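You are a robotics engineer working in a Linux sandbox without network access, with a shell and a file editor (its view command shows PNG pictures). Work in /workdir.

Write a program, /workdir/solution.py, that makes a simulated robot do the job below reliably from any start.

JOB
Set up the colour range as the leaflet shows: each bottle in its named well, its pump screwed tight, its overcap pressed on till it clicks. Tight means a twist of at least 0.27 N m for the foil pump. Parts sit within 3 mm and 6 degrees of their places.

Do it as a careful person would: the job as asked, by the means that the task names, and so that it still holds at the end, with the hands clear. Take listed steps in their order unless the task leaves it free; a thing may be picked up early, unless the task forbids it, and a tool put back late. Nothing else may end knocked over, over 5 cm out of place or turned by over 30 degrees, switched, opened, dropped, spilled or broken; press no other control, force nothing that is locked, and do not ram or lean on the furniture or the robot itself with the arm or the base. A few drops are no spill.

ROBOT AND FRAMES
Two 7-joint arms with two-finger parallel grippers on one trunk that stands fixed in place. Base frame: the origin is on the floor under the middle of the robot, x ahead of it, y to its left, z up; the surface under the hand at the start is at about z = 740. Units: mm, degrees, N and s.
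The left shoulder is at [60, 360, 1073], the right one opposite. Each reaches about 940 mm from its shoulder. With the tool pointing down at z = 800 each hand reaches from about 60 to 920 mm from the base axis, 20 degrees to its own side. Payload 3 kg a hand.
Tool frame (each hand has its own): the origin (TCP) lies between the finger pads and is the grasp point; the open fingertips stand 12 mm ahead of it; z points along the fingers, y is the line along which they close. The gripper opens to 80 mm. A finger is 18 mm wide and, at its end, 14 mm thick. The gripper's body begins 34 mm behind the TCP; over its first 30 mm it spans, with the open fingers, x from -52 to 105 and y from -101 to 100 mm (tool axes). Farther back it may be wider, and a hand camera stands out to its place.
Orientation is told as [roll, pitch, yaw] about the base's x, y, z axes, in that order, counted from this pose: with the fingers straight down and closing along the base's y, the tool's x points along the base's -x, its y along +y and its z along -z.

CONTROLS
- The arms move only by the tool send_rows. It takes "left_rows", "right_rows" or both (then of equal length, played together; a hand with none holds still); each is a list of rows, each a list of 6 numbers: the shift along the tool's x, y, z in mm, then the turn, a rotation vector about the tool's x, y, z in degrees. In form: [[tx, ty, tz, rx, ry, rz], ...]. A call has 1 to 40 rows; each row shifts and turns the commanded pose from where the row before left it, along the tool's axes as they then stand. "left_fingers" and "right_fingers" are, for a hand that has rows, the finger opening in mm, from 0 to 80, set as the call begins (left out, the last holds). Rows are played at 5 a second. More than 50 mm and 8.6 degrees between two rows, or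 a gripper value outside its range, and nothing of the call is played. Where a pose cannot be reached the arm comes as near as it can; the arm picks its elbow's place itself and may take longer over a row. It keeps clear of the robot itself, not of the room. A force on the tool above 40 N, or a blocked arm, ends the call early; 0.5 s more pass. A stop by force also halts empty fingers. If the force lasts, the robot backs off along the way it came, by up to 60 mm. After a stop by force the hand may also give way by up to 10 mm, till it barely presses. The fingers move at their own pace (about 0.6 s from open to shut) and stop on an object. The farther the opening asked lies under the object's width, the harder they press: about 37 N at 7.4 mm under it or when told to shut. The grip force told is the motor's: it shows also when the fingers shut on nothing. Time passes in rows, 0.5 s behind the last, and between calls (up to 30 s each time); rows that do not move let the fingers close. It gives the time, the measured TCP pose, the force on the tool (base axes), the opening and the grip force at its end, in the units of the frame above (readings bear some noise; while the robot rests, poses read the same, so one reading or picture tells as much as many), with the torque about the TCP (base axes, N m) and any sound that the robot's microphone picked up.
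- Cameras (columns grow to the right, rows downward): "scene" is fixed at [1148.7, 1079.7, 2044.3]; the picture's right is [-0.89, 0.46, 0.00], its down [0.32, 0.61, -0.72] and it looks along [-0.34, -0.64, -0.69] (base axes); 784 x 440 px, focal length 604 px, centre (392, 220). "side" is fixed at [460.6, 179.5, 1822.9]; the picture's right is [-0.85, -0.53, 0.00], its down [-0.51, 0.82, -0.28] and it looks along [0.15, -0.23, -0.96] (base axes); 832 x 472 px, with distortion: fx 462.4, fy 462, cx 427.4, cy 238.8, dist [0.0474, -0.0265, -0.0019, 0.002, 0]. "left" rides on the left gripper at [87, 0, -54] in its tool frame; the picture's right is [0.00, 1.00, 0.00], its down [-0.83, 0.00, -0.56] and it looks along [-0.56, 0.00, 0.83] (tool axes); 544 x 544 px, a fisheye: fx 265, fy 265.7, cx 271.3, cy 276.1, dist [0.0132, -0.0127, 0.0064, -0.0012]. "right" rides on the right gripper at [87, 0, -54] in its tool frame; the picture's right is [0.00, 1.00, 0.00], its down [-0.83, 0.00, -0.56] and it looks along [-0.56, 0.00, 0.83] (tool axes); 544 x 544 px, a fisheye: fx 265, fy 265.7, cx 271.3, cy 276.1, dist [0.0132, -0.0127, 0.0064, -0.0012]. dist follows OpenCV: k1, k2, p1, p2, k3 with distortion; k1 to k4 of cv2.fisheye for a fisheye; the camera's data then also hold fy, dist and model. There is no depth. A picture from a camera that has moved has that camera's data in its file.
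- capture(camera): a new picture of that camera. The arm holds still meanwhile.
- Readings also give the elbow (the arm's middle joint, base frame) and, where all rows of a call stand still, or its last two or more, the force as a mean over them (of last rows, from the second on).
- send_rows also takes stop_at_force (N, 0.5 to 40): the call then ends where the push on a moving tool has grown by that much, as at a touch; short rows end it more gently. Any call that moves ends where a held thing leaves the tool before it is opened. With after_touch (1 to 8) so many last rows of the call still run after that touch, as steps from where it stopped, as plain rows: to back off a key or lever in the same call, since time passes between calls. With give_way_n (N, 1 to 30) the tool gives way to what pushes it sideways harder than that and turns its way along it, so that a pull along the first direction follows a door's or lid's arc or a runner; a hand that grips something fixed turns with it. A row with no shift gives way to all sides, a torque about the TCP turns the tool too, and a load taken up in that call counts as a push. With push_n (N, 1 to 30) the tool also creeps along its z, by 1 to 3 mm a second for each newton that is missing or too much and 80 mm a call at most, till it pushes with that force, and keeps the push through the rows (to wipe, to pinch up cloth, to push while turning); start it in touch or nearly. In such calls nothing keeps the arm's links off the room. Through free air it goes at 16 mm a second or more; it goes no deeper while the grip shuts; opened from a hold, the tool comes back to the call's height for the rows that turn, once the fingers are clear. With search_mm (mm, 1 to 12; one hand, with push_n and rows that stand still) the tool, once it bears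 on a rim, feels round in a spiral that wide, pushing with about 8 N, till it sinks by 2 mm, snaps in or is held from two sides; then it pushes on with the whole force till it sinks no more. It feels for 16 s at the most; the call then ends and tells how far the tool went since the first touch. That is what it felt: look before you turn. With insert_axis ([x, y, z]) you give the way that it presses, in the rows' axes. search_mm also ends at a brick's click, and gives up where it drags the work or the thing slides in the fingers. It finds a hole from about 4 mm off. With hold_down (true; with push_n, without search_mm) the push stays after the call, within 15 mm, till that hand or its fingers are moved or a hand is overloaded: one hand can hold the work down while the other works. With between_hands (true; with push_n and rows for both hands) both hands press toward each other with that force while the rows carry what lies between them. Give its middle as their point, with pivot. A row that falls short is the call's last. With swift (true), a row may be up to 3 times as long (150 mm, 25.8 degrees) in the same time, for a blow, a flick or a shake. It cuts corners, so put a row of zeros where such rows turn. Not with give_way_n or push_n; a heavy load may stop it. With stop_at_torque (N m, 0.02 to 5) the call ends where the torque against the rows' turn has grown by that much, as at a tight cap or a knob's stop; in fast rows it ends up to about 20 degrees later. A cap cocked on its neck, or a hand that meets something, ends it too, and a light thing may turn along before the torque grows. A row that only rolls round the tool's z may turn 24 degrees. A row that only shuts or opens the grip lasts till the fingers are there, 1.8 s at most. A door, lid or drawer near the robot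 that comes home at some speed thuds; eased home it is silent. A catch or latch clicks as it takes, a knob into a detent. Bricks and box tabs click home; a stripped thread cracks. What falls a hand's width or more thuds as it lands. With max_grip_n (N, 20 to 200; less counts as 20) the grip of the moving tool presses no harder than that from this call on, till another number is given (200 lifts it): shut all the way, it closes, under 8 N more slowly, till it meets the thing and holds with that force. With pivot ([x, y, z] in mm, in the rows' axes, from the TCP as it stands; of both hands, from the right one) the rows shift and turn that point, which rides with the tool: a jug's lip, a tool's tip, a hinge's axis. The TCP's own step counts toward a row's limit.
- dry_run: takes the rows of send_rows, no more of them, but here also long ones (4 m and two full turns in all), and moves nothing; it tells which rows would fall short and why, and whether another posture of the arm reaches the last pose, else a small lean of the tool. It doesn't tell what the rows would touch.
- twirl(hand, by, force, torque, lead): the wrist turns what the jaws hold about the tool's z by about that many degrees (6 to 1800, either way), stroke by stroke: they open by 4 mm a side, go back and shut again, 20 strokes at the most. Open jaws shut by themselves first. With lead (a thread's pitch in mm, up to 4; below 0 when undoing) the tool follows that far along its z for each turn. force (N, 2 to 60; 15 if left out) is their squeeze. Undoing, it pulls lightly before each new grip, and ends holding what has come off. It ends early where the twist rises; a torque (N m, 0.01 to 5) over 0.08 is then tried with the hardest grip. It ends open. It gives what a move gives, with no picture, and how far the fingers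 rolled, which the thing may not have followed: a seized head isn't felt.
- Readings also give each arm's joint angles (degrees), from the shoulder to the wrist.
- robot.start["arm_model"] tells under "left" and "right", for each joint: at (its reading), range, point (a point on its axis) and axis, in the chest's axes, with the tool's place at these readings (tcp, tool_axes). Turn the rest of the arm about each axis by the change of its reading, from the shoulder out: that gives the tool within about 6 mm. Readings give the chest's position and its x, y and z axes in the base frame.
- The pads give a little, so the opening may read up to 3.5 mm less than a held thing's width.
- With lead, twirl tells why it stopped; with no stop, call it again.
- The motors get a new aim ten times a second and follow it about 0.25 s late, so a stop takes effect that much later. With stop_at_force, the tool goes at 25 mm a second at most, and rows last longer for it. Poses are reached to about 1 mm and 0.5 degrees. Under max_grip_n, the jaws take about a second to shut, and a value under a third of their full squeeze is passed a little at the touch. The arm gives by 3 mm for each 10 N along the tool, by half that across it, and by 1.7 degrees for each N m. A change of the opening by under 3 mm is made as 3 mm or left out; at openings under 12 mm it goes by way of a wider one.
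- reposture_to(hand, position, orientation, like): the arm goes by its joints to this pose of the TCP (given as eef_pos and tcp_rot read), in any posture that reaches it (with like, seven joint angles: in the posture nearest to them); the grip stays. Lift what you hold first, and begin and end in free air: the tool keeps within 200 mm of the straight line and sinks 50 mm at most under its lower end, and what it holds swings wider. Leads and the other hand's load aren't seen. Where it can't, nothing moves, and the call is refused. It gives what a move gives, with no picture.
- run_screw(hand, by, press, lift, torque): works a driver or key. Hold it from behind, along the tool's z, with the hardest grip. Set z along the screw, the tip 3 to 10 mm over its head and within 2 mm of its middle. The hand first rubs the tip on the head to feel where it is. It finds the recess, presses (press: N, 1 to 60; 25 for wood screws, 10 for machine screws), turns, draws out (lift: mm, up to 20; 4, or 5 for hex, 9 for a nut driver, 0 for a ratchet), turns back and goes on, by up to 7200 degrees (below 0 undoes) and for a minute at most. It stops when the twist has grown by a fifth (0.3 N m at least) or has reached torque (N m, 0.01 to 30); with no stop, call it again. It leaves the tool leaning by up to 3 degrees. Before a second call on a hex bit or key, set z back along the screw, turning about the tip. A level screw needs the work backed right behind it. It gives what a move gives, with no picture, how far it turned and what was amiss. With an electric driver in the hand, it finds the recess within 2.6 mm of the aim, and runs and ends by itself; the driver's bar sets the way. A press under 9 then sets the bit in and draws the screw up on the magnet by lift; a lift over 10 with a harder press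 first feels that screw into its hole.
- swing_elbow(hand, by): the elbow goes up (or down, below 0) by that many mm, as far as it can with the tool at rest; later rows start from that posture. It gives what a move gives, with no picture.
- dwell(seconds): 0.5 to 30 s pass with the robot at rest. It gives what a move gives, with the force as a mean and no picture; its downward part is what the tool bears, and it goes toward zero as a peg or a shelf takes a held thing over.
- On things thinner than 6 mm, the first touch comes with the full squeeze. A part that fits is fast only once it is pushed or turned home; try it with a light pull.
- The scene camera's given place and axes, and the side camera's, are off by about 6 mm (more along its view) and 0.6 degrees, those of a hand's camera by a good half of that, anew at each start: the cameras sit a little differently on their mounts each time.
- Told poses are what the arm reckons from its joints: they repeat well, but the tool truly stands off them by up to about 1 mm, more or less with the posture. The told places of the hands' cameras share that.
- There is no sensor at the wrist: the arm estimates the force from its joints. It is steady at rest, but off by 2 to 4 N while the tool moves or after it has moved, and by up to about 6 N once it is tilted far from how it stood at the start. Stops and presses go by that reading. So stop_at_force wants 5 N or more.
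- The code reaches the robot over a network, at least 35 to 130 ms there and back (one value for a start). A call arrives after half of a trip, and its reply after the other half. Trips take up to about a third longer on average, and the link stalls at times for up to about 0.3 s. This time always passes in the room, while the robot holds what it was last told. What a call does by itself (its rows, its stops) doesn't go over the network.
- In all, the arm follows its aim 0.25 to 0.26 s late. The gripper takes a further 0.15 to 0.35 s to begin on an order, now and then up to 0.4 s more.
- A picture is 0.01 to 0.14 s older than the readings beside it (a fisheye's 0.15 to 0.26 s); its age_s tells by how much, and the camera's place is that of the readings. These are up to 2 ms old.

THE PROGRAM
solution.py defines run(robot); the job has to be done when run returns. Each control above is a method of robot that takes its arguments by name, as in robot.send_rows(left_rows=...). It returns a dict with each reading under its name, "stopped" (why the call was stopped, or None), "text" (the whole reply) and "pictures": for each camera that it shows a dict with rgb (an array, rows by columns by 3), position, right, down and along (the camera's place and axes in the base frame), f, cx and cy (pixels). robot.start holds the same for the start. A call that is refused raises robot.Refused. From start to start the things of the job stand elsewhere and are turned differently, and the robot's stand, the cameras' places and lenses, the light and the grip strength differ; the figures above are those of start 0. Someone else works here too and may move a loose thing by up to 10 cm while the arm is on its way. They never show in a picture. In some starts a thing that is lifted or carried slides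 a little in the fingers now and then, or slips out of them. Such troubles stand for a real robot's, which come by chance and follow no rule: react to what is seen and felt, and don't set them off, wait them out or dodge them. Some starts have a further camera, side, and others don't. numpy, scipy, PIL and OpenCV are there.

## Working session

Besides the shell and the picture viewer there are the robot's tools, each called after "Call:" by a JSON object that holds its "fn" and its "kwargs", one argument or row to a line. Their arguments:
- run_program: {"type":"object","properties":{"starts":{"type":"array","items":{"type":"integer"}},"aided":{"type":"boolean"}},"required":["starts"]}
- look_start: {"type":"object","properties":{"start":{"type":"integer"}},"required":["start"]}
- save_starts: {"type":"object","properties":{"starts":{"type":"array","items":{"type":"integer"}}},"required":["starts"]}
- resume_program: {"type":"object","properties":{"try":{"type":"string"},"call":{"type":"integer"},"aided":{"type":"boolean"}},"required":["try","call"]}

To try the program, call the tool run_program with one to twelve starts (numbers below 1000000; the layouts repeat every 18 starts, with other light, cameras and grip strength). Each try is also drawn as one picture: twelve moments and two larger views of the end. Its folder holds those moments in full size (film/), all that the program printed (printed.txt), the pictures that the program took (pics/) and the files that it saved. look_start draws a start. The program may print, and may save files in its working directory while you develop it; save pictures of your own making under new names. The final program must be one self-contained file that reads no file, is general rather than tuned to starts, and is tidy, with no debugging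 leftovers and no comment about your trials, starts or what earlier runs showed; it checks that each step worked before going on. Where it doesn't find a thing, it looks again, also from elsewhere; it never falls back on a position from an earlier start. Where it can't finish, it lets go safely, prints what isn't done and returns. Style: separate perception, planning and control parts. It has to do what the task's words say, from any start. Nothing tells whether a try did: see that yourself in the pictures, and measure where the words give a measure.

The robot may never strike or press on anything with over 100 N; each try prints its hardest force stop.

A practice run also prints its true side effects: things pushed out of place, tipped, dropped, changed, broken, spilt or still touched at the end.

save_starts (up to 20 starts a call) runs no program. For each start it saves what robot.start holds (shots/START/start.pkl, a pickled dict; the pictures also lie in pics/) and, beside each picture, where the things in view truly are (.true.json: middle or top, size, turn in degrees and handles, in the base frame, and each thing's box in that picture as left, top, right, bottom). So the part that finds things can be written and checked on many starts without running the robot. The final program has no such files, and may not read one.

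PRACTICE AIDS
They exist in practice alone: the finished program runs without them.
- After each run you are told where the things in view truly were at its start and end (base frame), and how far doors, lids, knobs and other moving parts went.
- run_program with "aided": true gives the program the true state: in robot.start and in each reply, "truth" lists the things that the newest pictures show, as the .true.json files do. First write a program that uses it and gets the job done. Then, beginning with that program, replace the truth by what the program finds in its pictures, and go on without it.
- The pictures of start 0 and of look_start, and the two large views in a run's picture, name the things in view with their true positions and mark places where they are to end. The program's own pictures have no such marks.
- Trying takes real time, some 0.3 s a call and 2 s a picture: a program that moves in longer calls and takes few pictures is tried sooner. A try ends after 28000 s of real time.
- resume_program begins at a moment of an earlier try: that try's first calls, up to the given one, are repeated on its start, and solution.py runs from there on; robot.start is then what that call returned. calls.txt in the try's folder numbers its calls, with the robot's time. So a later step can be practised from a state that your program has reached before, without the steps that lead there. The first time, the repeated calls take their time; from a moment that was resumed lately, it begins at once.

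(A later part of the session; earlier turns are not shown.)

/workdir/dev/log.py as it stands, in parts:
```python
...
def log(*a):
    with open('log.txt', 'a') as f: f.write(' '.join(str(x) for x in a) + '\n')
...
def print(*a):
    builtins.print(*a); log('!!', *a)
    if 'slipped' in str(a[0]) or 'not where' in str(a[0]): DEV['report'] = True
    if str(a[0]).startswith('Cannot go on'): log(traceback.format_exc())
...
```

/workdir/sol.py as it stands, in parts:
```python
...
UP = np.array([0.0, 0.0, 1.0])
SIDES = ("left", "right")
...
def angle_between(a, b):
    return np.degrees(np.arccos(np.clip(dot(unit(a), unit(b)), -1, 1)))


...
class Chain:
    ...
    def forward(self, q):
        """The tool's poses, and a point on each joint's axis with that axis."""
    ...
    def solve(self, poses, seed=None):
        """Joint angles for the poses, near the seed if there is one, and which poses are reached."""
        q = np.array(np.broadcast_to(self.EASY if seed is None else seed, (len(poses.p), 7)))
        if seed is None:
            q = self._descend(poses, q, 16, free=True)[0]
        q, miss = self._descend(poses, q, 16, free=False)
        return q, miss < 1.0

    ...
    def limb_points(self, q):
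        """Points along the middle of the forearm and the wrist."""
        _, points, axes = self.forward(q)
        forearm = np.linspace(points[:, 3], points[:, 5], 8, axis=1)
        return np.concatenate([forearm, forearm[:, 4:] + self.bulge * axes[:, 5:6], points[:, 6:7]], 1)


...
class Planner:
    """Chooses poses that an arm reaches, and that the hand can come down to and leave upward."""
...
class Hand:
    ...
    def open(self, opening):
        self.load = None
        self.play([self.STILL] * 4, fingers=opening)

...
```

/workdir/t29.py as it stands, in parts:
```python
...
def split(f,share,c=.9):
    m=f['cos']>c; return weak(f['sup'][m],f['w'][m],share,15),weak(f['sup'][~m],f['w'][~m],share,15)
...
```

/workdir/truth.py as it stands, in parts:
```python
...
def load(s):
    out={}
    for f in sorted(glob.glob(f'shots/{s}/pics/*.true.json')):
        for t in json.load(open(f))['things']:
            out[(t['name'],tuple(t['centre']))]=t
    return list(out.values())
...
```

```bash
cd /workdir; for s in 136; do echo == $s; grep -nE "^>|!!|vote|falls" runs/039_start$s/log.txt | grep -vE "> (let_stand|insert|inspect|work_in|screw|press|orient|fit_|survey|lay_aside|stand_b|put_back)|vote|lean .* tilt [0-2]\.. true" | cut -c1-150 | tail -62; done; grep -h "!! lean" runs/039*/log.txt | awk '{print $3,$4,$7,$9,$11,$(NF-2)}' | tr '\n' ';'
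```

```text
== 136
2221:!! UNFOUND display bottle [540.0, -129.0, 812.0] local [-114.5, -48.8, 37.0] tilt 0 yaw -155.0 [750.0, 875.0]
2222:!! UNFOUND foil pump [540.0, 170.0, 823.0] local [-113.9, 250.2, 48.0] tilt 0 yaw -19.0 [757.0, 889.0]
2223:!! UNFOUND foil pump [540.0, -129.0, 823.0] local [-114.5, -48.8, 48.0] tilt 0 yaw -114.0 [757.0, 889.0]
2224:!! UNFOUND pump overcap [540.0, 170.0, 893.0] local [-113.9, 250.2, 118.0] tilt 0 yaw -122.0 [879.0, 907.0]
2225:!! UNFOUND pump overcap [540.0, -129.0, 893.0] local [-114.5, -48.8, 118.0] tilt 0 yaw 105.0 [879.0, 907.0]
2227:>> pick T(black closed bottle@[538.9, 169.8, 828.5]ax[0.0, 0.0, 1.0] -> [654.2, 48.0, 836.5] right phi 0 cost 0.1)
2258:>> pick T(white closed bottle@[539.5, -130.2, 828.5]ax[0.0, 0.0, 1.0] -> [654.3, -16.0, 836.5] left phi 0 cost 0.1)
2310:>> free_up overcap@[783.7, -9.7, 751.5]ax[0.99, -0.17, 0.0] overcap@[654.5, -144.0, 902.0]ax[0.0, 0.0, 1.0]
2312:>>>> pick T(black closed bottle@[653.8, 46.6, 836.5]ax[0.0, 0.0, 1.0] -> [538.9, 169.8, 828.5] right phi 0 cost 7.6)
2326:>>>> put_down closed bottle@[538.9, 169.8, 828.5]ax[0.0, 0.0, 1.0]
2338:>>>> pick T(white closed bottle@[654.1, -16.8, 836.5]ax[0.0, 0.0, 1.0] -> [539.5, -130.2, 828.5] left phi 0 cost 1.6)
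2353:>>>> put_down closed bottle@[539.5, -130.2, 828.5]ax[0.0, 0.0, 1.0]
2365:>>>> pick T(overcap@[783.7, -9.7, 751.5]ax[0.99, -0.17, 0.0] -> [718.7, 290.2, 761.5] left phi 120 cost 9.7)
2371:!! the overcap is not where it was; trying anew
2372:> search_near overcap@[783.7, -9.7, 751.5]ax[0.99, -0.17, 0.0]
2403:!! found overcap@[784.7, -10.5, 751.5]ax[0.99, -0.15, 0.0] local [130.4, 69.3, -23.5] true-err [-0.3, -0.5, -0.5] tilt 90 yaw 81.0
2404:!! UNFOUND display bottle [540.0, 169.0, 812.0] local [-113.9, 249.2, 37.0] tilt 0 yaw 126.0 [750.0, 875.0]
2405:!! UNFOUND display bottle [542.0, -131.0, 812.0] local [-112.5, -50.8, 37.0] tilt 0 yaw -155.0 [750.0, 875.0]
2406:!! UNFOUND foil pump [540.0, 169.0, 823.0] local [-113.9, 249.2, 48.0] tilt 0 yaw -34.0 [757.0, 889.0]
2407:!! UNFOUND foil pump [542.0, -131.0, 823.0] local [-112.5, -50.8, 48.0] tilt 0 yaw -114.0 [757.0, 889.0]
2408:!! UNFOUND pump overcap [540.0, 169.0, 893.0] local [-113.9, 249.2, 118.0] tilt 0 yaw -136.0 [879.0, 907.0]
2409:!! UNFOUND pump overcap [542.0, -131.0, 893.0] local [-112.5, -50.8, 118.0] tilt 0 yaw 105.0 [879.0, 907.0]
2411:>> pick T(black closed bottle@[538.9, 169.8, 828.5]ax[0.0, 0.0, 1.0] -> [654.2, 48.0, 836.5] right phi 0 cost 0.1)
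2438:>> pick T(white closed bottle@[539.5, -130.2, 828.5]ax[0.0, 0.0, 1.0] -> [654.3, -16.0, 836.5] left phi 0 cost 0.1)
2492:>> free_up overcap@[783.9, -9.5, 751.5]ax[0.99, -0.16, 0.0] overcap@[654.5, -144.0, 902.0]ax[0.0, 0.0, 1.0]
2494:>>>> pick T(black closed bottle@[653.8, 46.6, 836.5]ax[0.0, 0.0, 1.0] -> [538.9, 169.8, 828.5] right phi 0 cost 7.6)
2508:>>>> put_down closed bottle@[538.9, 169.8, 828.5]ax[0.0, 0.0, 1.0]
2520:>>>> pick T(white closed bottle@[654.1, -16.8, 836.5]ax[0.0, 0.0, 1.0] -> [539.5, -130.2, 828.5] left phi 0 cost 1.6)
2535:>>>> put_down closed bottle@[539.5, -130.2, 828.5]ax[0.0, 0.0, 1.0]
2548:>>>> pick T(overcap@[783.9, -9.5, 751.5]ax[0.99, -0.16, 0.0] -> [718.7, 290.2, 761.5] left phi 120 cost 9.7)
2554:!! the overcap is not where it was; trying anew
2555:> search_near overcap@[783.9, -9.5, 751.5]ax[0.99, -0.16, 0.0]
2586:!! found overcap@[784.7, -10.1, 751.5]ax[0.99, -0.16, 0.0] local [130.4, 69.6, -23.5] true-err [-0.3, -0.1, -0.5] tilt 90 yaw 81.0
2587:!! UNFOUND display bottle [539.0, 169.0, 812.0] local [-114.9, 249.2, 37.0] tilt 0 yaw 126.0 [750.0, 875.0]
2588:!! UNFOUND display bottle [540.0, -130.0, 812.0] local [-114.5, -49.8, 37.0] tilt 0 yaw -154.0 [750.0, 875.0]
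2589:!! UNFOUND foil pump [539.0, 169.0, 823.0] local [-114.9, 249.2, 48.0] tilt 0 yaw -34.0 [757.0, 889.0]
2590:!! UNFOUND foil pump [540.0, -130.0, 823.0] local [-114.5, -49.8, 48.0] tilt 0 yaw -113.0 [757.0, 889.0]
2591:!! UNFOUND pump overcap [539.0, 169.0, 893.0] local [-114.9, 249.2, 118.0] tilt 0 yaw -136.0 [879.0, 907.0]
2592:!! UNFOUND pump overcap [540.0, -130.0, 893.0] local [-114.5, -49.8, 118.0] tilt 0 yaw 106.0 [879.0, 907.0]
2594:>> pick T(black closed bottle@[538.9, 169.8, 828.5]ax[0.0, 0.0, 1.0] -> [654.2, 48.0, 836.5] right phi 0 cost 0.1)
2621:>> pick T(white closed bottle@[539.5, -130.2, 828.5]ax[0.0, 0.0, 1.0] -> [654.3, -16.0, 836.5] left phi 0 cost 0.1)
2675:>> free_up overcap@[783.5, -9.5, 751.5]ax[0.99, -0.14, 0.0] overcap@[654.5, -144.0, 902.0]ax[0.0, 0.0, 1.0]
2677:>>>> pick T(black closed bottle@[653.8, 46.6, 836.5]ax[0.0, 0.0, 1.0] -> [538.9, 169.8, 828.5] right phi 0 cost 7.6)
2691:>>>> put_down closed bottle@[538.9, 169.8, 828.5]ax[0.0, 0.0, 1.0]
2703:>>>> pick T(white closed bottle@[654.1, -16.8, 836.5]ax[0.0, 0.0, 1.0] -> [539.5, -130.2, 828.5] left phi 0 cost 1.6)
2718:>>>> put_down closed bottle@[539.5, -130.2, 828.5]ax[0.0, 0.0, 1.0]
2730:>>>> pick T(overcap@[783.5, -9.5, 751.5]ax[0.99, -0.14, 0.0] -> [718.7, 290.2, 761.5] left phi 120 cost 15.6)
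2743:>>>> put_down overcap@[718.7, 290.2, 761.5]ax[0.71, 0.71, 0.0]
2754:!! no overcap could be brought straight to the amber well; trying anew
2756:>> pick T(black closed bottle@[538.9, 169.8, 828.5]ax[0.0, 0.0, 1.0] -> [654.2, 48.0, 836.5] right phi 0 cost 0.1)
2763:!! the black closed bottle is not where it was; trying anew
2764:> search_near black closed bottle@[538.9, 169.8, 828.5]ax[0.0, 0.0, 1.0]
2796:!! found closed bottle@[533.6, 265.2, 768.7]ax[-0.13, 0.99, 0.0] local [-120.1, 345.4, -6.3] 
2797:!! UNFOUND display bottle [535.0, 249.0, 769.0] local [-118.8, 329.2, -6.0] tilt 90 yaw -174.0 [745.0, 793.0]
2798:!! UNFOUND display bottle [541.0, -129.0, 812.0] local [-113.5, -48.8, 37.0] tilt 0 yaw -154.0 [750.0, 875.0]
2799:!! UNFOUND foil pump [533.0, 259.0, 769.0] local [-120.8, 339.2, -6.0] tilt 90 yaw 6.0 [750.0, 788.0]
2800:!! UNFOUND foil pump [541.0, -129.0, 823.0] local [-113.5, -48.8, 48.0] tilt 0 yaw -113.0 [757.0, 889.0]
2801:!! UNFOUND pump overcap [526.0, 329.0, 769.0] local [-127.6, 409.2, -6.0] tilt 90 yaw -174.0 [754.0, 784.0]
2802:!! UNFOUND pump overcap [541.0, -129.0, 893.0] local [-113.5, -48.8, 118.0] tilt 0 yaw 106.0 [879.0, 907.0]
2804:>> pick T(black closed bottle@[533.6, 265.2, 768.7]ax[-0.13, 0.99, 0.0] -> [654.2, 48.0, 836.5] left phi -45 cost 2.0)
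2833:>> pick T(white closed bottle@[539.5, -130.2, 828.5]ax[0.0, 0.0, 1.0] -> [654.3, -16.0, 836.5] left phi 0 cost 0.1)
2914:!! Not done: the amber well has no clicked overcap.
black 1 0.21 0.21 0.0 0;white 1 0.35 0.33 1.4 0;blue 1 0.17 0.17 0.0 0;blue 1 0.21 0.21 0.0 0;clear 1 0.15 0.13 1.0 0;black 2 0.21 0.20 1.0 0;white 2 0.11 0.11 1.0 0;white 2 0.12 0.12 1.0 0;blue 2 0.17 0.15 1.0 0;clear 2 0.19 0.19 0.0 0;white 2 0.13 0.13 1.0 0;black 3 0.09 0.09 0.0 0;white 3 0.11 0.11 1.0 0;blue 3 0.09 0.09 0.0 0;clear 3 0.10 0.10 2.2 0;black 1 0.33 0.33 0.0 0;white 1 0.34 0.31 1.4 0;blue 1 0.23 0.22 1.0 0;blue 1 0.24 0.22 1.0 0;amber 1 0.21 0.20 1.0 0;clear 1 0.16 0.16 1.0 0;clear 1 0.16 0.14 1.0 0;black 2 0.23 0.20 1.0 0;white 2 0.17 0.17 0.0 0;blue 2 0.20 0.20 1.0 0;amber 2 0.22 0.20 1.0 0;amber 2 0.19 0.17 1.0 0;clear 2 0.22 0.22 0.0 0;clear 2 0.23 0.21 1.0 0;black 3 0.11 0.11 0.0 0;white 3 0.14 0.14 1.0 0;blue 3 0.12 0.13 1.0 0;amber 3 0.16 0.17 2.0 0;clear 3 0.09 0.10 1.0 0;black 1 0.31 0.31 0.0 0;black 1 0.31 0.31 0.0 0;white 1 0.35 0.36 1.0 0;blue 1 0.26 0.25 1.0 0;blue 1 0.22 0.20 1.0 0;amber 1 0.21 0.21 0.0 0;clear 1 0.17 0.17 1.0 0;black 2 0.22 0.22 0.0 0;white 2 0.22 0.22 0.0 0;white 2 0.24 0.24 0.0 0;blue 2 0.19 0.19 0.0 0;blue 2 0.21 0.21 0.0 0;amber 2 0.22 0.22 0.0 0;amber 2 0.17 0.17 0.0 0;clear 2 0.25 0.25 0.0 0;amber 2 0.19 0.19 0.0 0;amber 2 0.21 0.21 0.0 0;amber 2 0.18 0.18 0.0 0;amber 2 0.21 0.21 0.0 0;black 3 0.14 0.13 1.0 0;white 3 0.11 0.09 1.4 0;blue 3 0.13 0.13 0.0 0;amber 2 0.22 0.22 0.0 0;clear 3 0.11 0.11 1.0 0;black 1 0.30 0.30 0.0 0;white 1 0.34 0.32 1.0 0;clear 1 0.16 0.16 0.0 0;black 2 0.28 0.28 0.0 0;white 2 0.15 0.15 0.0 0;clear 2 0.23 0.23 0.0 0;black 3 0.15 0.15 0.0 0;white 3 0.13 0.13 0.0 0;clear 3 0.12 0.12 0.0 0;
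```

```bash
cd /workdir; sed -n '2365,2371p;2548,2554p;2730,2742p;2756,2763p' runs/039_start136/log.txt | cut -c1-330; grep leaflet runs/039_start1*/log.txt | cut -c1-200
```

```text
>>>> pick T(overcap@[783.7, -9.7, 751.5]ax[0.99, -0.17, 0.0] -> [718.7, 290.2, 761.5] left phi 120 cost 9.7)
   2217 l 2  t 3094.2 p [540.2, -130.0, 945.5] r [   0.   -0. -120.] q7 -78 F [0.4, 0.7, -1.4] Tz 0.02 w 41.3 g 0.0  
   2218 l 11 {'fingers': 37.0} t 3097.7 p [779.7, -10.4, 929.8] r [  0.  30. 170.] q7 -148 F [3.0, -1.0, -1.1] Tz -0.14 w 37.5 g 0.1  
   above left q [  31.   45.   -4.   83.  -15.   25. -148.] elbow [304.2, 220.8, 1239.8] cost 2.0
   pic 370 left
   refit overcap@[783.4, -9.4, 751.5]ax[1.0, -0.03, 0.0] moved [-0.3, 0.4, 0.0] q 0.08 proof 0.08 true-err [-1.6, 0.6, -0.5] tilt 90 yaw 81.0
!! the overcap is not where it was; trying anew
>>>> pick T(overcap@[783.9, -9.5, 751.5]ax[0.99, -0.16, 0.0] -> [718.7, 290.2, 761.5] left phi 120 cost 9.7)
   2381 l 2  t 3353.0 p [538.7, -130.9, 944.8] r [   0.   -0. -120.] q7 -74 F [1.0, 0.1, -1.0] Tz -0.2 w 41.3 g 0.0  
   2382 l 11 {'fingers': 37.0} t 3355.8 p [780.2, -9.9, 930.3] r [ -0.  30. 170.] q7 -145 F [-1.0, -2.0, 1.5] Tz 0.1 w 37.5 g 0.1  
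   above left q [  27.   45.    1.   83.  -22.   26. -145.] elbow [309.9, 232.9, 1240.0] cost 2.0
   pic 399 left
   refit overcap@[783.0, -11.0, 751.5]ax[1.0, 0.04, 0.0] moved [-0.9, -1.5, 0.0] q 0.09 proof 0.07 true-err [-2.0, -1.0, -0.5] tilt 90 yaw 81.0
!! the overcap is not where it was; trying anew
>>>> pick T(overcap@[783.5, -9.5, 751.5]ax[0.99, -0.14, 0.0] -> [718.7, 290.2, 761.5] left phi 120 cost 15.6)
   2544 l 2  t 3605.1 p [540.3, -130.4, 945.4] r [  -0.    0. -120.] q7 -73 F [0.1, -0.2, -2.4] Tz -0.12 w 41.3 g 0.0  
   2545 l 11 {'fingers': 37.0} t 3607.9 p [779.0, -9.5, 930.0] r [ -0.  30. 172.] q7 -141 F [0.8, -1.0, -0.5] Tz -0.16 w 37.3 g 0.1  
   above left q [  25.   44.    3.   82.  -26.   27. -141.] elbow [312.0, 237.1, 1240.0] cost 7.9
   pic 428 left
   refit overcap@[783.5, -8.7, 751.5]ax[1.0, -0.07, 0.0] moved [0.0, 0.8, 0.0] q 0.10 proof 0.09 true-err [-1.5, 1.3, -0.5] tilt 90 yaw 81.0
   2548 l 12  t 3612.2 p [778.7, -8.7, 787.1] r [  0.  30. 176.] q7 -129 F [2.4, -0.2, -0.6] Tz -0.17 w 37.3 g 0.0  
   pic 429 left
   refit overcap@[784.1, -9.6, 751.5]ax[0.99, -0.16, 0.0] moved [0.6, -0.9, 0.0] q 0.45 proof 0.45 true-err [-0.9, 0.4, -0.5] tilt 90 yaw 81.0
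   2551 l 1  t 3614.3 p [780.0, -8.8, 782.8] r [  0.  30. 171.] q7 -135 F [-0.3, -1.1, 1.9] Tz -0.14 w 37.3 g 0.0  
   2552 l 7 {'force': 7.0} t 3616.2 p [779.7, -8.2, 756.6] r [  0.  30. 171.] q7 -134 F [-0.6, -0.6, -0.1] Tz 0.05 w 37.3 g 0.0  
   2553 l 4 {'n': 20.0, 'fingers': 0.0} t 3618.4 p [779.7, -8.1, 756.6] r [  0.  30. 171.] q7 -134 F [-0.6, -0.5, 0.1] Tz 0.04 w 21.9 g 17.0  
   2554 l 2  t 3619.3 p [779.1, -8.3, 776.9] r [  0.  30. 171.] q7 -136 F [0.6, 0.1, -0.1] Tz 0.07 w 21.9 g 17.4 true-err [-1.5, 0.0, -0.2] tilt 90 yaw -42.0 
>> pick T(black closed bottle@[538.9, 169.8, 828.5]ax[0.0, 0.0, 1.0] -> [654.2, 48.0, 836.5] right phi 0 cost 0.1)
   2567 l 6  t 3636.9 p [715.6, 286.9, 929.3] r [  -0.   30. -135.] q7 -100 F [1.0, -0.8, -1.1] Tz -0.09 w 37.0 g 0.2  
   2568 l 19  t 3641.3 p [330.6, 469.9, 1189.2] r [ 0. -0.  0.] q7 -3 F [2.0, 0.5, -0.4] Tz -0.19 w 37.0 g 0.1  
   2570 r 25 {'fingers': 41.0} t 3646.9 p [538.7, 169.6, 940.7] r [ 0.  0. 75.] q7 -21 F [0.4, -0.6, -1.6] Tz -0.25 w 40.5 g 0.0  
   above right q [ 35.  38.  16.  84. -12.  60. -21.] elbow [256.8, -191.8, 1273.0] cost 0.0
   pic 432 right
   refit black closed bottle@[531.3, 159.9, 828.5]ax[0.0, 0.0, 1.0] moved [-7.6, -9.9, 0.0] q 0.01 proof 0.00 
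!! the black closed bottle is not where it was; trying anew
runs/039_start128/log.txt:   station [755.1, -29.5, 775.0] leaflet ([161.7, 8.9, -29.5], -4.1)
runs/039_start129/log.txt:   station [604.4, -129.3, 775.0] leaflet ([171.7, 2.1, -29.5], -11.1)
runs/039_start136/log.txt:   station [654.4, -80.0, 775.0] leaflet ([163.3, 22.8, -29.5], -1.2)
runs/039_start138/log.txt:   station [655.0, -30.2, 775.0] leaflet ([150.0, -6.9, -29.5], 0.5)
```

```bash
cd /workdir; python - <<'E'
import pickle,numpy as np
for n in range(420,434):
    r=pickle.load(open(f'runs/039_start136/v{n:03d}.pkl','rb'))
    print(n,r['side'],r['call'],r['tag'][-1],np.round(r['tool'][0]),[(t['centre'],t['tilt']) for t in r['truth'] if t['name']=='display bottle' and t['centre'][0]<600 and t['centre'][1]>0])
E
sed -n '2691,2706p;2743,2753p' runs/039_start136/log.txt | cut -c1-230
```

```text
420 right 2497 pick [654.  46. 951.] []
421 right 2500 pick [656.  48. 914.] []
422 right 2510 put_down [539. 169. 895.] [([539.0, 169.0, 830.0], 0)]
423 right 2513 put_down [539. 169. 891.] [([539.0, 169.0, 827.0], 0)]
424 left 2523 pick [654. -16. 950.] [([539.0, 170.0, 812.0], 0)]
425 left 2526 pick [655. -16. 914.] [([539.0, 170.0, 812.0], 0)]
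426 left 2536 put_down [ 540. -130.  894.] [([539.0, 170.0, 812.0], 0)]
427 left 2539 put_down [ 540. -130.  891.] [([539.0, 170.0, 812.0], 0)]
428 left 2547 pick [779.  -9. 930.] [([539.0, 170.0, 812.0], 0)]
429 left 2550 pick [779.  -8. 787.] [([539.0, 170.0, 812.0], 0)]
430 left 2559 put_down [716. 287. 814.] [([535.0, 249.0, 769.0], 90)]
431 left 2562 put_down [716. 287. 782.] [([535.0, 249.0, 769.0], 90)]
432 right 2572 pick [539. 170. 941.] [([535.0, 249.0, 769.0], 90)]
433 right 2576 search_near [516. 233. 966.] [([535.0, 249.0, 769.0], 90)]
>>>> put_down closed bottle@[538.9, 169.8, 828.5]ax[0.0, 0.0, 1.0]
   2507 r 1  t 3540.9 p [655.6, 48.6, 917.5] r [ 0.  0. 60.] q7 -22 F [-0.7, -1.1, -0.8] Tz -0.23 w 26.5 g 36.1  
   2508 r 13  t 3544.0 p [539.3, 169.1, 894.7] r [ 0.  0. 75.] q7 -21 F [-1.5, -0.3, -2.4] Tz -0.24 w 26.5 g 36.5  
   above right q [ 36.  41.  15.  86. -12.  55. -21.] elbow [264.2, -184.0, 1258.0] cost 0.1
   pic 422 right
   held closed bottle gain 0.08 moved [0.1, 0.0, -0.8] swung 0.0 before  after 
   2511 r 1  t 3546.9 p [539.1, 169.4, 891.1] r [ 0.  0. 75.] q7 -21 F [-1.9, -1.0, -0.5] Tz -0.12 w 26.5 g 36.7  
   pic 423 right
   2514 r 5 {'force': 7.0} t 3549.7 p [539.4, 169.7, 876.7] r [ 0.  0. 75.] q7 -21 F [-0.8, 1.6, -0.5] Tz 0.07 w 26.5 g 36.6  ["stopped in row 5 (right hand): the force on the tool changed by as much as was asked; the commanded po
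   2515 r 4 {'fingers': 41.0} t 3551.3 p [539.3, 169.7, 876.7] r [ 0.  0. 75.] q7 -21 F [-1.1, 1.5, -0.7] Tz 0.08 w 40.5 g 0.0  
   2516 r 4  t 3552.7 p [539.6, 169.4, 921.1] r [ 0.  0. 75.] q7 -21 F [-0.6, 0.1, -1.5] Tz -0.23 w 40.5 g 0.1  
>>> lay_aside white closed bottle@[654.1, -16.8, 836.5]ax[0.0, 0.0, 1.0] closed bottle@[654.3, -16.0, 836.5]ax[0.0, 0.0, 1.0]
>>>> pick T(white closed bottle@[654.1, -16.8, 836.5]ax[0.0, 0.0, 1.0] -> [539.5, -130.2, 828.5] left phi 0 cost 1.6)
   2518 r 2  t 3557.1 p [539.2, 169.3, 942.9] r [ 0.  0. 75.] q7 -21 F [0.0, 0.1, 0.1] Tz -0.3 w 40.5 g 0.1  
   2519 r 25  t 3562.7 p [331.1, -429.3, 1190.2] r [-0. -0. -0.] q7 -5 F [0.6, 1.0, -2.0] Tz -0.08 w 40.5 g 0.0  
   2521 l 23 {'fingers': 41.0} t 3567.9 p [654.7, -16.3, 950.7] r [   0.    0. -105.] q7 -74 F [0.1, 0.1, 0.4] Tz -0.19 w 41.3 g 0.2  
>>>> put_down overcap@[718.7, 290.2, 761.5]ax[0.71, 0.71, 0.0]
   2556 l 3  t 3620.7 p [779.3, -8.1, 841.1] r [  0.  30. 171.] q7 -138 F [2.0, 0.2, 1.2] Tz -0.03 w 21.9 g 18.0 true-err [-1.3, -0.8, -0.0] tilt 90 yaw -42.0 
   2557 l 21  t 3625.5 p [716.0, 286.7, 814.1] r [  -0.   30. -135.] q7 -95 F [2.2, -2.2, 0.4] Tz -0.07 w 21.9 g 17.8 true-err [-0.8, -1.1, 0.0] tilt 90 yaw 30.0 ['the left forearm leant on something, up to 18 N', 'heard: thud']
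   above left q [ 35.  41. -29. 112. -27.  17. -95.] elbow [297.0, 240.9, 1264.0] cost 0.6
   pic 430 left
   held overcap gain 0.00 moved [0.0, 0.0, -0.0] swung 0.3 before true-err [-0.8, -0.6, 0.2] tilt 90 yaw 35.0 after true-err [-0.8, -0.6, 0.2] t
   2560 l 3  t 3628.1 p [715.7, 286.9, 782.2] r [  -0.   30. -135.] q7 -93 F [0.3, -1.1, 1.5] Tz -0.09 w 21.9 g 17.5 true-err [-1.1, -0.9, 0.1] tilt 90 yaw 31.0 
   pic 431 left
   2563 l 5 {'force': 7.0} t 3631.0 p [715.6, 287.0, 766.4] r [  -0.   30. -135.] q7 -92 F [-0.1, -1.3, 1.5] Tz -0.06 w 21.9 g 17.5 true-err [-1.2, -0.8, 0.3] tilt 90 yaw 49.0 ["stopped in row 5 (left hand): the force on the tool 
   2564 l 4 {'fingers': 37.0} t 3632.8 p [715.6, 287.0, 766.4] r [  -0.   30. -135.] q7 -92 F [-0.1, -1.4, 1.4] Tz -0.06 w 37.0 g 0.1  
   2565 l 4  t 3634.1 p [715.3, 287.0, 811.2] r [  -0.   30. -135.] q7 -94 F [1.7, -1.0, -1.4] Tz -0.14 w 37.0 g 0.2  
```

```bash
cd /workdir; export OMP_NUM_THREADS=1; ls runs/039_start136 | grep -v "^v[0-9]" | head; grep -nE "^ *255[0-9]" runs/039_start136/calls.txt | cut -c1-200; grep -h "leant" runs/0[23]*/log.txt | sed -E 's/.*(the (left|right) [a-z ]+ leant[^,]*, up to [0-9]+ N).*/\1/' | sort | uniq -c; grep -l leant runs/0[23]*/log.txt; cat > t53.py <<'E'
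import sys; sys.argv=sys.argv[:1]
from t48 import *
pl=Planner(t13.start); ch=pl.chains['left']
for q in ([35,41,-29,112,-27,17,-95],):
    q=np.radians([q]); t,P,A=ch.forward(q); print(t.p,P[0,3:],A[0,5]); L=ch.limb_points(q)[0]; print(np.c_[L,np.linalg.norm(L[:,:2]-[539,170],axis=1),np.linalg.norm(L-[539,170,907],axis=1)])
    q2=ch.solve(t)[0]; print(np.degrees(q2)); L=ch.limb_points(q2)[0]; print(np.c_[L,np.linalg.norm(L[:,:2]-[539,170],axis=1),np.linalg.norm(L-[539,170,907],axis=1)][4:])
E
python t53.py
```

```text
calls.txt
film
film.png
log.txt
pics
printed.txt
solution.py
2550:2550 3613.3 s capture
2551:2551 3614.3 s send_rows
2552:2552 3616.2 s send_rows
2553:2553 3618.4 s send_rows
2554:2554 3619.3 s send_rows
2555:2555 3619.5 s dry_run
2556:2556 3620.7 s send_rows
2557:2557 3625.5 s send_rows
2558:2558 3626.5 s dwell
2559:2559 3626.6 s capture
      1 the left forearm leant on something, up to 18 N
      1 the right forearm leant on something, up to 71 N
      1 the right wrist leant on something, up to 10 N
      1 the right wrist leant on something, up to 15 N
runs/028_start7/log.txt
runs/033_start107/log.txt
runs/039_start136/log.txt
[[717.6 293.4 816. ]] [[ 297.5  242.6 1264.4]
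 [ 578.1  275.2  991.4]
 [ 578.1  275.2  991.4]
 [ 682.6  257.1  902.3]] [0.5 0.7 0.5]
[[ 297.5  242.6 1264.4  252.2  437.4]
 [ 337.6  247.3 1225.4  215.7  384.6]
 [ 377.7  251.9 1186.4  181.   332.9]
 [ 417.7  256.6 1147.4  149.   282.8]
 [ 457.8  261.2 1108.4  122.1  235.5]
 [ 497.9  265.9 1069.4  104.3  193. ]
 [ 538.   270.5 1030.4  100.5  159.2]
 [ 578.1  275.2  991.4  112.2  140.4]
 [ 419.6  214.3 1073.2  127.3  209.3]
 [ 459.7  219.  1034.2   93.2  157.7]
 [ 499.8  223.6  995.2   66.4  110.4]
 [ 539.9  228.3  956.2   58.3   76.2]
 [ 682.6  257.1  902.3  167.9  168. ]]
[[ 13.4  37.1  -6.7 109.  -53.9  25.4 -78.3]]
[[ 473.3  298.5 1120.6  144.3  257.8]
 [ 513.7  295.5 1081.8  128.   216.7]
 [ 554.2  292.6 1043.   123.5  183.8]
 [ 594.6  289.7 1004.3  132.   163.9]
 [ 421.4  266.5 1086.1  152.1  235. ]
 [ 461.9  263.6 1047.3  121.3  185.5]
 [ 502.3  260.6 1008.5   97.8  141. ]
 [ 542.8  257.7  969.8   87.8  107.9]
 [ 682.6  257.1  902.3  167.9  168. ]]
```

```bash
cd /workdir; export OMP_NUM_THREADS=1; cat > t54.py <<'E'
import sys; sys.argv=sys.argv[:1]
from t48 import *
import glob,re
pl=Planner(t13.start)
for side in SIDES:
    ch=pl.chains[side]; Q=[]
    for f in glob.glob('runs/03*/log.txt'):
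        for l in open(f):
            m=re.match(r'\s+above %s q \[(.*?)\]'%side,l)
            if m: Q.append([float(x) for x in m.group(1).split()])
    q=np.radians(Q); t,P,A=ch.forward(q); q2,ok=ch.solve(t)
    L1=ch.limb_points(q); L2=ch.limb_points(q2)
    low=L1[:,:-1,2].min(1); tilt=angle_between(t.R[:,:,2],-UP)
    d7=np.abs((np.degrees(q-q2)[:,6]+180)%360-180); d=np.linalg.norm(L1-L2,axis=-1)[:,11]; dz=(L1-L2)[:,11,2]
    for name,sel in (('all',ok),('low<990',ok&(low<990)),('low<950',ok&(low<950))):
        print(side,name,sel.sum(),'d7',np.percentile(d7[sel],[50,90,97,99,100]),'d',np.percentile(d[sel],[50,90,97,99,100]),'dz',np.percentile(dz[sel],[0,1,3,10,50]))
E
python t54.py
```

```text
left all 4543 d7 [ 2.8  9.  13.1 19.  51. ] d [ 5.4 17.6 25.6 37.1 96.8] dz [-72.5 -10.7  -4.8  -1.5  -0. ]
left low<990 29 d7 [ 9.7 23.5 37.9 44.5 47.8] d [18.9 45.8 73.1 85.1 91.1] dz [-72.5 -66.3 -53.7 -31.3  -3.6]
left low<950 4 d7 [13.4 19.6 19.8 19.8 19.8] d [26.2 38.3 38.6 38.7 38.8] dz [-32.8 -32.8 -32.7 -32.3 -23.1]
right all 4144 d7 [ 2.2  9.  14.1 19.9 50.7] d [ 4.4 17.6 27.7 38.8 96.3] dz [-48.2  -8.2  -4.1  -1.2  -0. ]
right low<990 21 d7 [ 4.6 18.9 27.2 32.8 35.6] d [ 9.1 36.9 52.9 63.4 68.7] dz [-20.  -19.1 -17.2 -11.6  -0.2]
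right low<950 8 d7 [ 3.3 13.7 19.3 20.9 21.7] d [ 6.4 26.7 37.6 40.8 42.3] dz [-20.  -19.7 -19.  -16.7  -3.9]
```

```bash
cd /workdir; sed -n '346,366p;419,428p' runs/039_start138/log.txt | cut -c1-220; python - <<'E'
import pickle,numpy as np
last=None
for n in range(55,330):
    try: r=pickle.load(open(f'runs/039_start138/v{n:03d}.pkl','rb'))
    except: break
    x=[(t['centre'],t['yaw']) for t in r['truth'] if t['name']=='display bottle' and t['centre'][0]<600 and t['tilt']>45]
    c=[t['centre'] for t in r['truth'] if t['name']=='pump overcap' and 470<t['centre'][0]<560 and t['centre'][1]>-50]
    if x and x!=last: print(n,r['side'],r['call'],r['tag'][-1],x,c); last=x
E
cat src/b4_looks.py | sed -n 1,50p
```

```text
   336 l 12  t 446.4 p [752.1, -96.4, 804.8] r [ 15.  -0. -94.] q7 -57 F [-0.1, -1.3, -0.3] Tz -0.02 w 45.9 g 0.1  
   pic 64 left
   refit amber bottle@[755.2, -65.2, 768.7]ax[0.06, 1.0, 0.0] moved [0.9, -0.6, 0.0] q 0.35 proof 0.32 true-err [0.2, -1.2, 0.7] tilt 90 yaw 177.0
   339 l 1  t 448.4 p [752.3, -97.3, 799.5] r [ 15.  -0. -94.] q7 -57 F [-0.2, 0.7, -0.8] Tz -0.06 w 45.9 g 0.0  
   340 l 7 {'force': 7.0} t 450.4 p [751.9, -97.3, 773.3] r [ 15.  -0. -94.] q7 -56 F [-0.1, -1.4, 0.0] Tz -0.07 w 45.9 g 0.1  
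   341 l 4 {'n': 20.0, 'fingers': 0.0} t 452.7 p [751.9, -97.3, 773.3] r [ 15.  -0. -94.] q7 -56 F [-0.2, -1.5, 0.0] Tz -0.06 w 36.3 g 16.2  
   342 l 2  t 453.6 p [752.2, -97.7, 793.2] r [ 15.  -0. -94.] q7 -57 F [0.3, -1.0, -0.9] Tz -0.04 w 36.3 g 15.7 true-err [0.4, -0.4, -0.4] tilt 90 yaw 177.0 
>>>>> put_down bottle@[569.8, 249.7, 768.7]ax[-1.0, 0.0, 0.0]
   344 l 5  t 455.4 p [752.4, -97.7, 890.2] r [ 15.  -0. -94.] q7 -57 F [-0.5, 0.1, -2.5] Tz -0.11 w 36.3 g 15.5 true-err [0.6, -0.4, 0.6] tilt 90 yaw 177.0 
   345 l 36  t 463.1 p [604.2, 251.1, 793.1] r [-0. -0. -0.] q7 -8 F [-0.4, 0.0, -1.2] Tz -0.05 w 36.3 g 16.1 true-err [0.7, 0.1, 0.3] tilt 90 yaw -90.0 
   above left q [ 38.  32. -24. 124.  27.  29.  -8.] elbow [263.9, 245.0, 1300.8] cost 0.7
   pic 65 left
   held bottle gain 0.12 moved [0.6, 0.0, 0.4] swung 0.0 before true-err [0.7, 0.7, 0.5] tilt 90 yaw -90.0 after true-err [0.2, 0.7, 0.1] til
   348 l 1  t 465.6 p [603.0, 249.9, 789.4] r [-0. -0. -0.] q7 -8 F [0.1, -0.8, 0.8] Tz 0.06 w 36.3 g 16.6 true-err [0.5, -0.0, 0.6] tilt 90 yaw -90.0 
   pic 66 left
   351 l 5 {'force': 7.0} t 468.5 p [603.2, 249.8, 773.7] r [-0. -0. -0.] q7 -9 F [0.0, 0.2, -0.3] Tz 0.0 w 36.3 g 16.0 true-err [0.7, -0.1, -0.1] tilt 90 yaw -90.0 ["stopped in row 5 (left hand): the force on the tool c
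   352 l 4 {'fingers': 48.3} t 470.2 p [603.2, 249.8, 773.7] r [-0. -0. -0.] q7 -9 F [0.4, 0.0, -0.4] Tz -0.01 w 48.3 g 0.1  
   353 l 4  t 471.6 p [602.6, 250.3, 818.5] r [-0. -0. -0.] q7 -6 F [-0.4, -0.6, -1.0] Tz -0.12 w 48.3 g 0.1  
!! no bottle could be brought straight to the amber well; trying anew
> stand_bottle blue
>> put_back blue
>>>> roll_along blue bottle@[569.4, 200.4, 768.7]ax[-1.0, 0.02, 0.0]
   400 l 21 {'fingers': 0.0} t 535.8 p [584.8, 205.4, 926.2] r [  0.  -0. -90.] q7 -75 F [-1.4, -0.3, -0.6] Tz -0.1 w 0.0 g 20.3  
   above left q [ 20.  11.  -3. 127.   1.  41. -75.] elbow [195.9, 317.0, 1367.1] cost 0.3
   401 l 10  t 538.4 p [584.6, 205.2, 806.5] r [  0.  -0. -90.] q7 -77 F [-0.3, -0.9, -0.7] Tz -0.04 w 0.0 g 20.5  
   402 l 4 {'force': 7.0} t 539.7 p [584.3, 205.0, 799.0] r [  0.  -0. -90.] q7 -77 F [0.3, -0.6, 0.1] Tz -0.04 w 0.0 g 20.0  ["stopped in row 4 (left hand): the force on the tool changed by as much as was asked; the com
   403 l 1  t 540.5 p [584.4, 204.9, 798.7] r [  0.  -0. -90.] q7 -77 F [-1.8, 0.2, 6.8] Tz -0.08 w 0.0 g 20.2  
   404 l 15  t 544.0 p [585.0, 179.3, 799.0] r [  0.  -0. -90.] q7 -74 F [-3.1, -0.9, 6.8] Tz -0.09 w 0.0 g 20.4  
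   405 l 1  t 544.8 p [585.5, 180.0, 799.2] r [  0.  -0. -90.] q7 -74 F [0.0, -0.3, -0.1] Tz -0.14 w 0.0 g 20.4  
   406 l 4  t 546.1 p [585.1, 179.6, 843.1] r [  0.  -0. -90.] q7 -73 F [-0.7, -0.7, -2.0] Tz -0.12 w 0.0 g 20.1  
>>>> search_near blue bottle@[569.4, 200.4, 768.7]ax[-1.0, 0.02, 0.0]
65 left 347 put_down [([571.0, 250.0, 788.0], -90.0)] [[526.0, 155.0, 761.0]]
66 left 350 put_down [([570.0, 250.0, 784.0], -90.0)] [[526.0, 155.0, 761.0]]
67 left 358 pick [([569.0, 201.0, 769.0], 90.0)] [[526.0, 155.0, 761.0]]
76 left 411 search_near [([570.0, 186.0, 768.0], 90.0)] [[526.0, 155.0, 761.0]]
188 left 894 insert [([568.0, 152.0, 768.0], 93.0)] []


# Each bottle's look against the plinth's white: how milky it is, and how much redder than blue.
TINTS = {"black": (0.07, 0.05), "white": (0.62, 0.0), "blue": (0.26, -0.7), "amber": (0.06, 0.5), "clear": (0.36, 0.0)}


def white_point(world, views):
    spots = world.station.outer(grid([27], np.linspace(-155, 155, 15), [0]))
    pixels = [view.project(spots) for view in views]
    return np.median(np.vstack([view.sample(view.rgb, at)[view.sees(at)] for view, at in zip(views, pixels)]), 0)


def tint_misfit(bottle, views, white):
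    """How unlike each colour of the range the bottle looks."""
    colours = []
    for view in views:
        sideways = unit(np.cross(bottle.axis, bottle.middle - view.pose.p))
        pixels = view.project(bottle.point(np.linspace(10, 80, 8))[:, None] + np.outer([-9, -4, 4, 9], sideways))
        if np.linalg.norm(bottle.middle - view.pose.p) < 470:
            colours.append(view.sample(view.rgb, pixels)[view.sees(pixels)] / white)
    red, _, blue = np.vstack(colours).T
    milky = np.quantile(np.minimum(red, blue) - 1.5 * np.maximum(red - blue, 0), 0.35)
    redness = math.log(np.median(red) / np.median(blue))
    return np.array([(3 * (max(milky, 0.05) - m)) ** 2 + (2 * (redness - r)) ** 2 for m, r in map(TINTS.get, WELL_NAMES)])


def name_bottles(world, shape):
    """Shares out the colours of the wells that wait for such a bottle among the loose ones. Once all are named, the names stay."""
    bottles = world.all_loose(shape)
    free = [WELL_NAMES.index(well.name) for well in world.waiting_for(shape)]
    if bottles:
        for row, column in zip(*linear_sum_assignment([bottle.tints[free] for bottle in bottles])):
            bottles[row].colour = WELL_NAMES[free[column]]
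            if not world.missing(shape):
                bottles[row].tints = 100.0 * (np.array(WELL_NAMES) != bottles[row].colour)


def openness(cap, view):
    """How much more of the ground shows through an overcap's far end than through its two walls; and how far to trust it."""
    ray = cap.middle - view.pose.p
    onward = cap.axis * np.sign(dot(ray, cap.axis))
    sideways = unit(np.cross(onward, ray))
    below = np.cross(sideways, onward)
    below *= np.sign(dot(below, ray))
    spread = np.linspace(-7.5, 7.5, 11)[:, None, None]
    chord, depth = cap.middle + 13.5 * onward + spread * sideways, np.sqrt(10.3 ** 2 - spread ** 2) * below
    around = cap.middle + 11 * onward + 16 * heading(np.linspace(-110, 110, 24)) @ frame(ray, onward).T
    smooth = cv2.GaussianBlur(view.rgb.astype(np.float32), (0, 0), 0.7)
    mouth, wall, ground = (view.sample(smooth, view.project(points)) for points in (
        chord + depth * np.linspace(-0.3, 0.55, 4)[:, None], chord + depth - onward * np.linspace(2.5, 6, 4)[:, None], around))
```

```bash
cd /workdir; grep -nE "^>|!!|vote|falls" runs/039_start129/log.txt | grep -vE "> (let_stand|insert|inspect|work_in|screw|press|orient|fit_|survey|lay_aside|stand_b|put_back|put_down)|vote|lean .* tilt [0-2]\.. true|UNFOUND" | cut -c1-140 | sed -E 's/ax\[[^]]*\]//' | head -70; grep -n "above 40\|force on the tool went\|backed" runs/039_start129/log.txt | cut -c1-300 | head -5;  grep -nE "stopped in row" runs/039_start129/log.txt | grep -v "as was asked\|torque" | cut -c1-330
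```

```text
74:>>> pick T(black bottle@[515.2, -236.9, 812.5] -> [604.0, -1.3, 820.5] left phi 0 cost 0.3)
103:>>> pick T(white bottle@[402.8, 243.0, 812.5] -> [604.2, -65.3, 820.5] right phi 0 cost 0.2)
134:>>> pick T(blue bottle@[398.5, 117.2, 812.5] -> [604.4, -129.3, 820.5] right phi 0 cost 0.2)
164:>>> pick T(amber bottle@[447.5, 40.8, 812.5] -> [604.6, -193.3, 820.5] right phi 0 cost 0.2)
181:!! INJECT bottle (100, -40) 12
183:!! the amber bottle slipped out of the right hand; trying anew
185:> search_near amber bottle@[704.7, -187.1, 815.4]
216:!! found bottle@[702.4, -142.3, 766.3] local [98.0, -13.3, -8.7] true-err [0.4, -0.3, -2.7] tilt 90 yaw -179.0
220:>>> free_up amber bottle@[702.4, -142.3, 766.3] bottle@[604.6, -193.3, 820.5]ax[0.0, 0.0, 1.0]
222:>>>>> pick T(white bottle@[604.6, -65.2, 820.5] -> [429.6, -179.9, 812.5] left phi 0 cost 7.9)
249:>>>>> pick T(amber bottle@[702.4, -142.3, 766.3] -> [428.4, 180.1, 812.5] left phi 68 cost 9.1)
274:!! no bottle could be brought straight to the amber well; trying anew
277:>>> pick T(white bottle@[429.6, -179.9, 812.5] -> [604.2, -65.3, 820.5] left phi 0 cost 0.1)
307:>>> pick T(clear bottle@[643.2, 299.8, 812.5] -> [604.8, -257.3, 820.5] left phi 30 cost 1.0)
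338:>>> pick T(amber bottle@[428.4, 180.1, 812.5] -> [604.6, -193.3, 820.5] right phi 0 cost 0.3)
382:>> pick T(pump@[487.2, -325.7, 887.0] -> [603.7, -1.4, 893.5] right phi 0 cost 2.9)
476:>> pick T(pump@[486.6, -425.9, 887.0] -> [604.6, -65.8, 893.5] right phi 0 cost 2.7)
574:>> pick T(pump@[486.4, -475.7, 887.0] -> [603.9, -128.3, 893.5] right phi 0 cost 2.3)
591:!! INJECT pump (-65, 11) 12
593:!! the pump slipped out of the right hand; trying anew
595:> search_near pump@[540.7, -132.5, 867.7]
636:!! found pump@[511.7, -190.3, 761.8] local [-92.9, -60.6, -13.1] true-err [-0.4, 0.2, 1.0] tilt 102 yaw 144.0
649:>> pick T(pump@[487.2, -375.9, 887.0] -> [603.9, -128.3, 893.5] right phi 0 cost 2.8)
743:>> pick T(pump@[486.6, -525.5, 887.0] -> [603.4, -192.4, 893.5] right phi 0 cost 2.0)
838:>> free_up pump@[511.7, -190.3, 761.8] pump@[605.0, -256.9, 893.5]ax[0.0, 0.0, 1.0]
839:>>> roll_along pump@[511.7, -190.3, 761.8]
850:>>> search_near pump@[511.7, -190.3, 761.8]
894:!! found pump@[490.7, -190.5, 762.8] local [-113.9, -60.8, -12.2] true-err [-0.8, -0.0, 0.7] tilt 94 yaw 13.0
942:!! found overcap@[504.2, -115.0, 761.5] local [-100.1, 14.6, -13.5] true-err [-0.8, 1.0, -0.5] tilt 90 yaw 144.0
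943:>> free_up pump@[490.7, -190.5, 762.8] pump@[605.0, -256.9, 893.5]ax[0.0, 0.0, 1.0]
945:>>>> pick T(amber closed bottle@[604.6, -193.3, 836.5] -> [428.4, 180.1, 828.5] right phi 0 cost 1.8)
972:>>>> pick T(pump@[490.7, -190.5, 762.8] -> [488.2, -476.2, 887.0] right phi -75 cost 10.7)
997:!! no pump could be brought straight to the clear well; trying anew
999:>> pick T(amber closed bottle@[428.4, 180.1, 828.5] -> [604.6, -193.3, 836.5] right phi 0 cost 0.3)
1037:>> pick T(pump@[488.2, -476.2, 887.0] -> [605.0, -256.9, 893.5] right phi 0 cost 2.2)
1254:>> pick T(overcap@[499.5, 111.3, 761.5] -> [604.0, -1.3, 902.0] right phi 90 cost 2.1)
1311:>>> pick T(overcap@[424.4, -83.2, 761.5] -> [488.7, 90.3, 761.5] left phi 999 cost 6.9)
1335:>> pick T(overcap@[488.7, 90.3, 761.5] -> [604.2, -65.3, 902.0] right phi -45 cost 1.7)
1391:>>> pick T(overcap@[470.5, -80.8, 761.5] -> [428.7, 90.1, 761.5] right phi 999 cost 6.9)
1413:>> pick T(overcap@[428.7, 90.1, 761.5] -> [604.4, -129.3, 902.0] right phi -45 cost 1.7)
1464:>>> pick T(overcap@[504.6, -115.0, 761.5] -> [428.4, 180.1, 761.5] right phi 999 cost 7.3)
1486:>> pick T(overcap@[428.4, 180.1, 761.5] -> [604.6, -193.3, 902.0] right phi -45 cost 1.6)
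1503:!! INJECT overcap (70, -100) 130
1505:!! the overcap slipped out of the right hand; trying anew
1507:> search_near overcap@[674.6, -229.5, 894.2]
1590:!! found overcap@[673.9, -229.0, 764.0] local [69.1, -99.9, -11.0] true-err [-1.1, 1.0, 0.0] tilt 0 yaw -33.0
1603:>>> pick T(overcap@[598.6, 66.9, 761.5] -> [428.3, 210.1, 761.5] left phi 999 cost 7.4)
1627:>> pick T(overcap@[428.3, 210.1, 761.5] -> [604.6, -193.3, 902.0] right phi -45 cost 2.3)
1683:>> free_up overcap@[673.9, -229.0, 764.0] overcap@[604.8, -257.3, 902.0]ax[0.0, 0.0, 1.0]
1685:>>>> pick T(amber closed bottle@[606.9, -192.5, 836.5] -> [429.1, -29.9, 828.5] right phi 0 cost 1.7)
1710:>>>> pick T(clear closed bottle@[604.8, -257.3, 836.5] -> [488.7, 90.3, 828.5] right phi 0 cost 1.8)
1736:>>>> pick T(overcap@[673.9, -229.0, 764.0] -> [428.3, 210.1, 764.0] right phi 15 cost 0.6)
1760:!! no overcap could be brought straight to the clear well; trying anew
1762:>> pick T(amber closed bottle@[429.1, -29.9, 828.5] -> [604.6, -193.3, 836.5] right phi 0 cost 0.2)
1789:>> pick T(clear closed bottle@[488.7, 90.3, 828.5] -> [604.8, -257.3, 836.5] right phi 0 cost 0.3)
1828:>> pick T(overcap@[428.3, 210.1, 764.0] -> [604.8, -257.3, 902.0] right phi 0 cost 0.3)
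1919:!! The colour range is set up.
1086:   1025 r 11  t 1469.8 p [605.9, -258.6, 885.1] r [  0.   0. -98.] q7 79 F [-2.3, 2.1, 6.2] Tz -0.16 w 26.2 g 32.4 pump [606.0, -259.0, 833.0] bottle [606.0, -259.0] yaw 104.0 tilt 1 rel 241.0 ['stopped in row 11 (right hand): the force on the tool passed its limit at 42 N (the readings are from after the stop); the command
1099:   1038 r 10  t 1490.8 p [606.1, -258.0, 883.6] r [  0.  -1. -22.] q7 10 F [-0.7, 0.7, 4.7] Tz -0.05 w 25.8 g 32.1 pump [606.0, -258.0, 831.0] bottle [606.0, -258.0] yaw 104.0 tilt 0 rel 79.0 ['stopped in row 6 (right hand): the force on the tool passed its limit at 40 N (the readings are from after the stop); the commanded
1125:   1064 r 8  t 1533.0 p [605.2, -257.9, 881.5] r [-0. -0. 47.] q7 -54 F [-2.1, 2.1, 6.3] Tz 0.06 w 25.8 g 31.2 pump [606.0, -258.0, 831.0] bottle [606.0, -258.0] yaw 116.0 tilt 0 rel 113.0 ['stopped in row 7 (right hand): the force on the tool passed its limit at 40 N (the readings are from after the stop); the commanded po
1128:   1067 r 8  t 1537.3 p [606.6, -257.1, 881.5] r [  0.  -1. -17.] q7 4 F [-3.1, 1.0, 7.6] Tz -0.15 w 26.2 g 31.9 pump [607.0, -257.0, 830.0] bottle [607.0, -257.0] yaw 54.0 tilt 0 rel 116.0 ['stopped in row 6 (right hand): the force on the tool passed its limit at 40 N (the readings are from after the stop); the commanded p
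```

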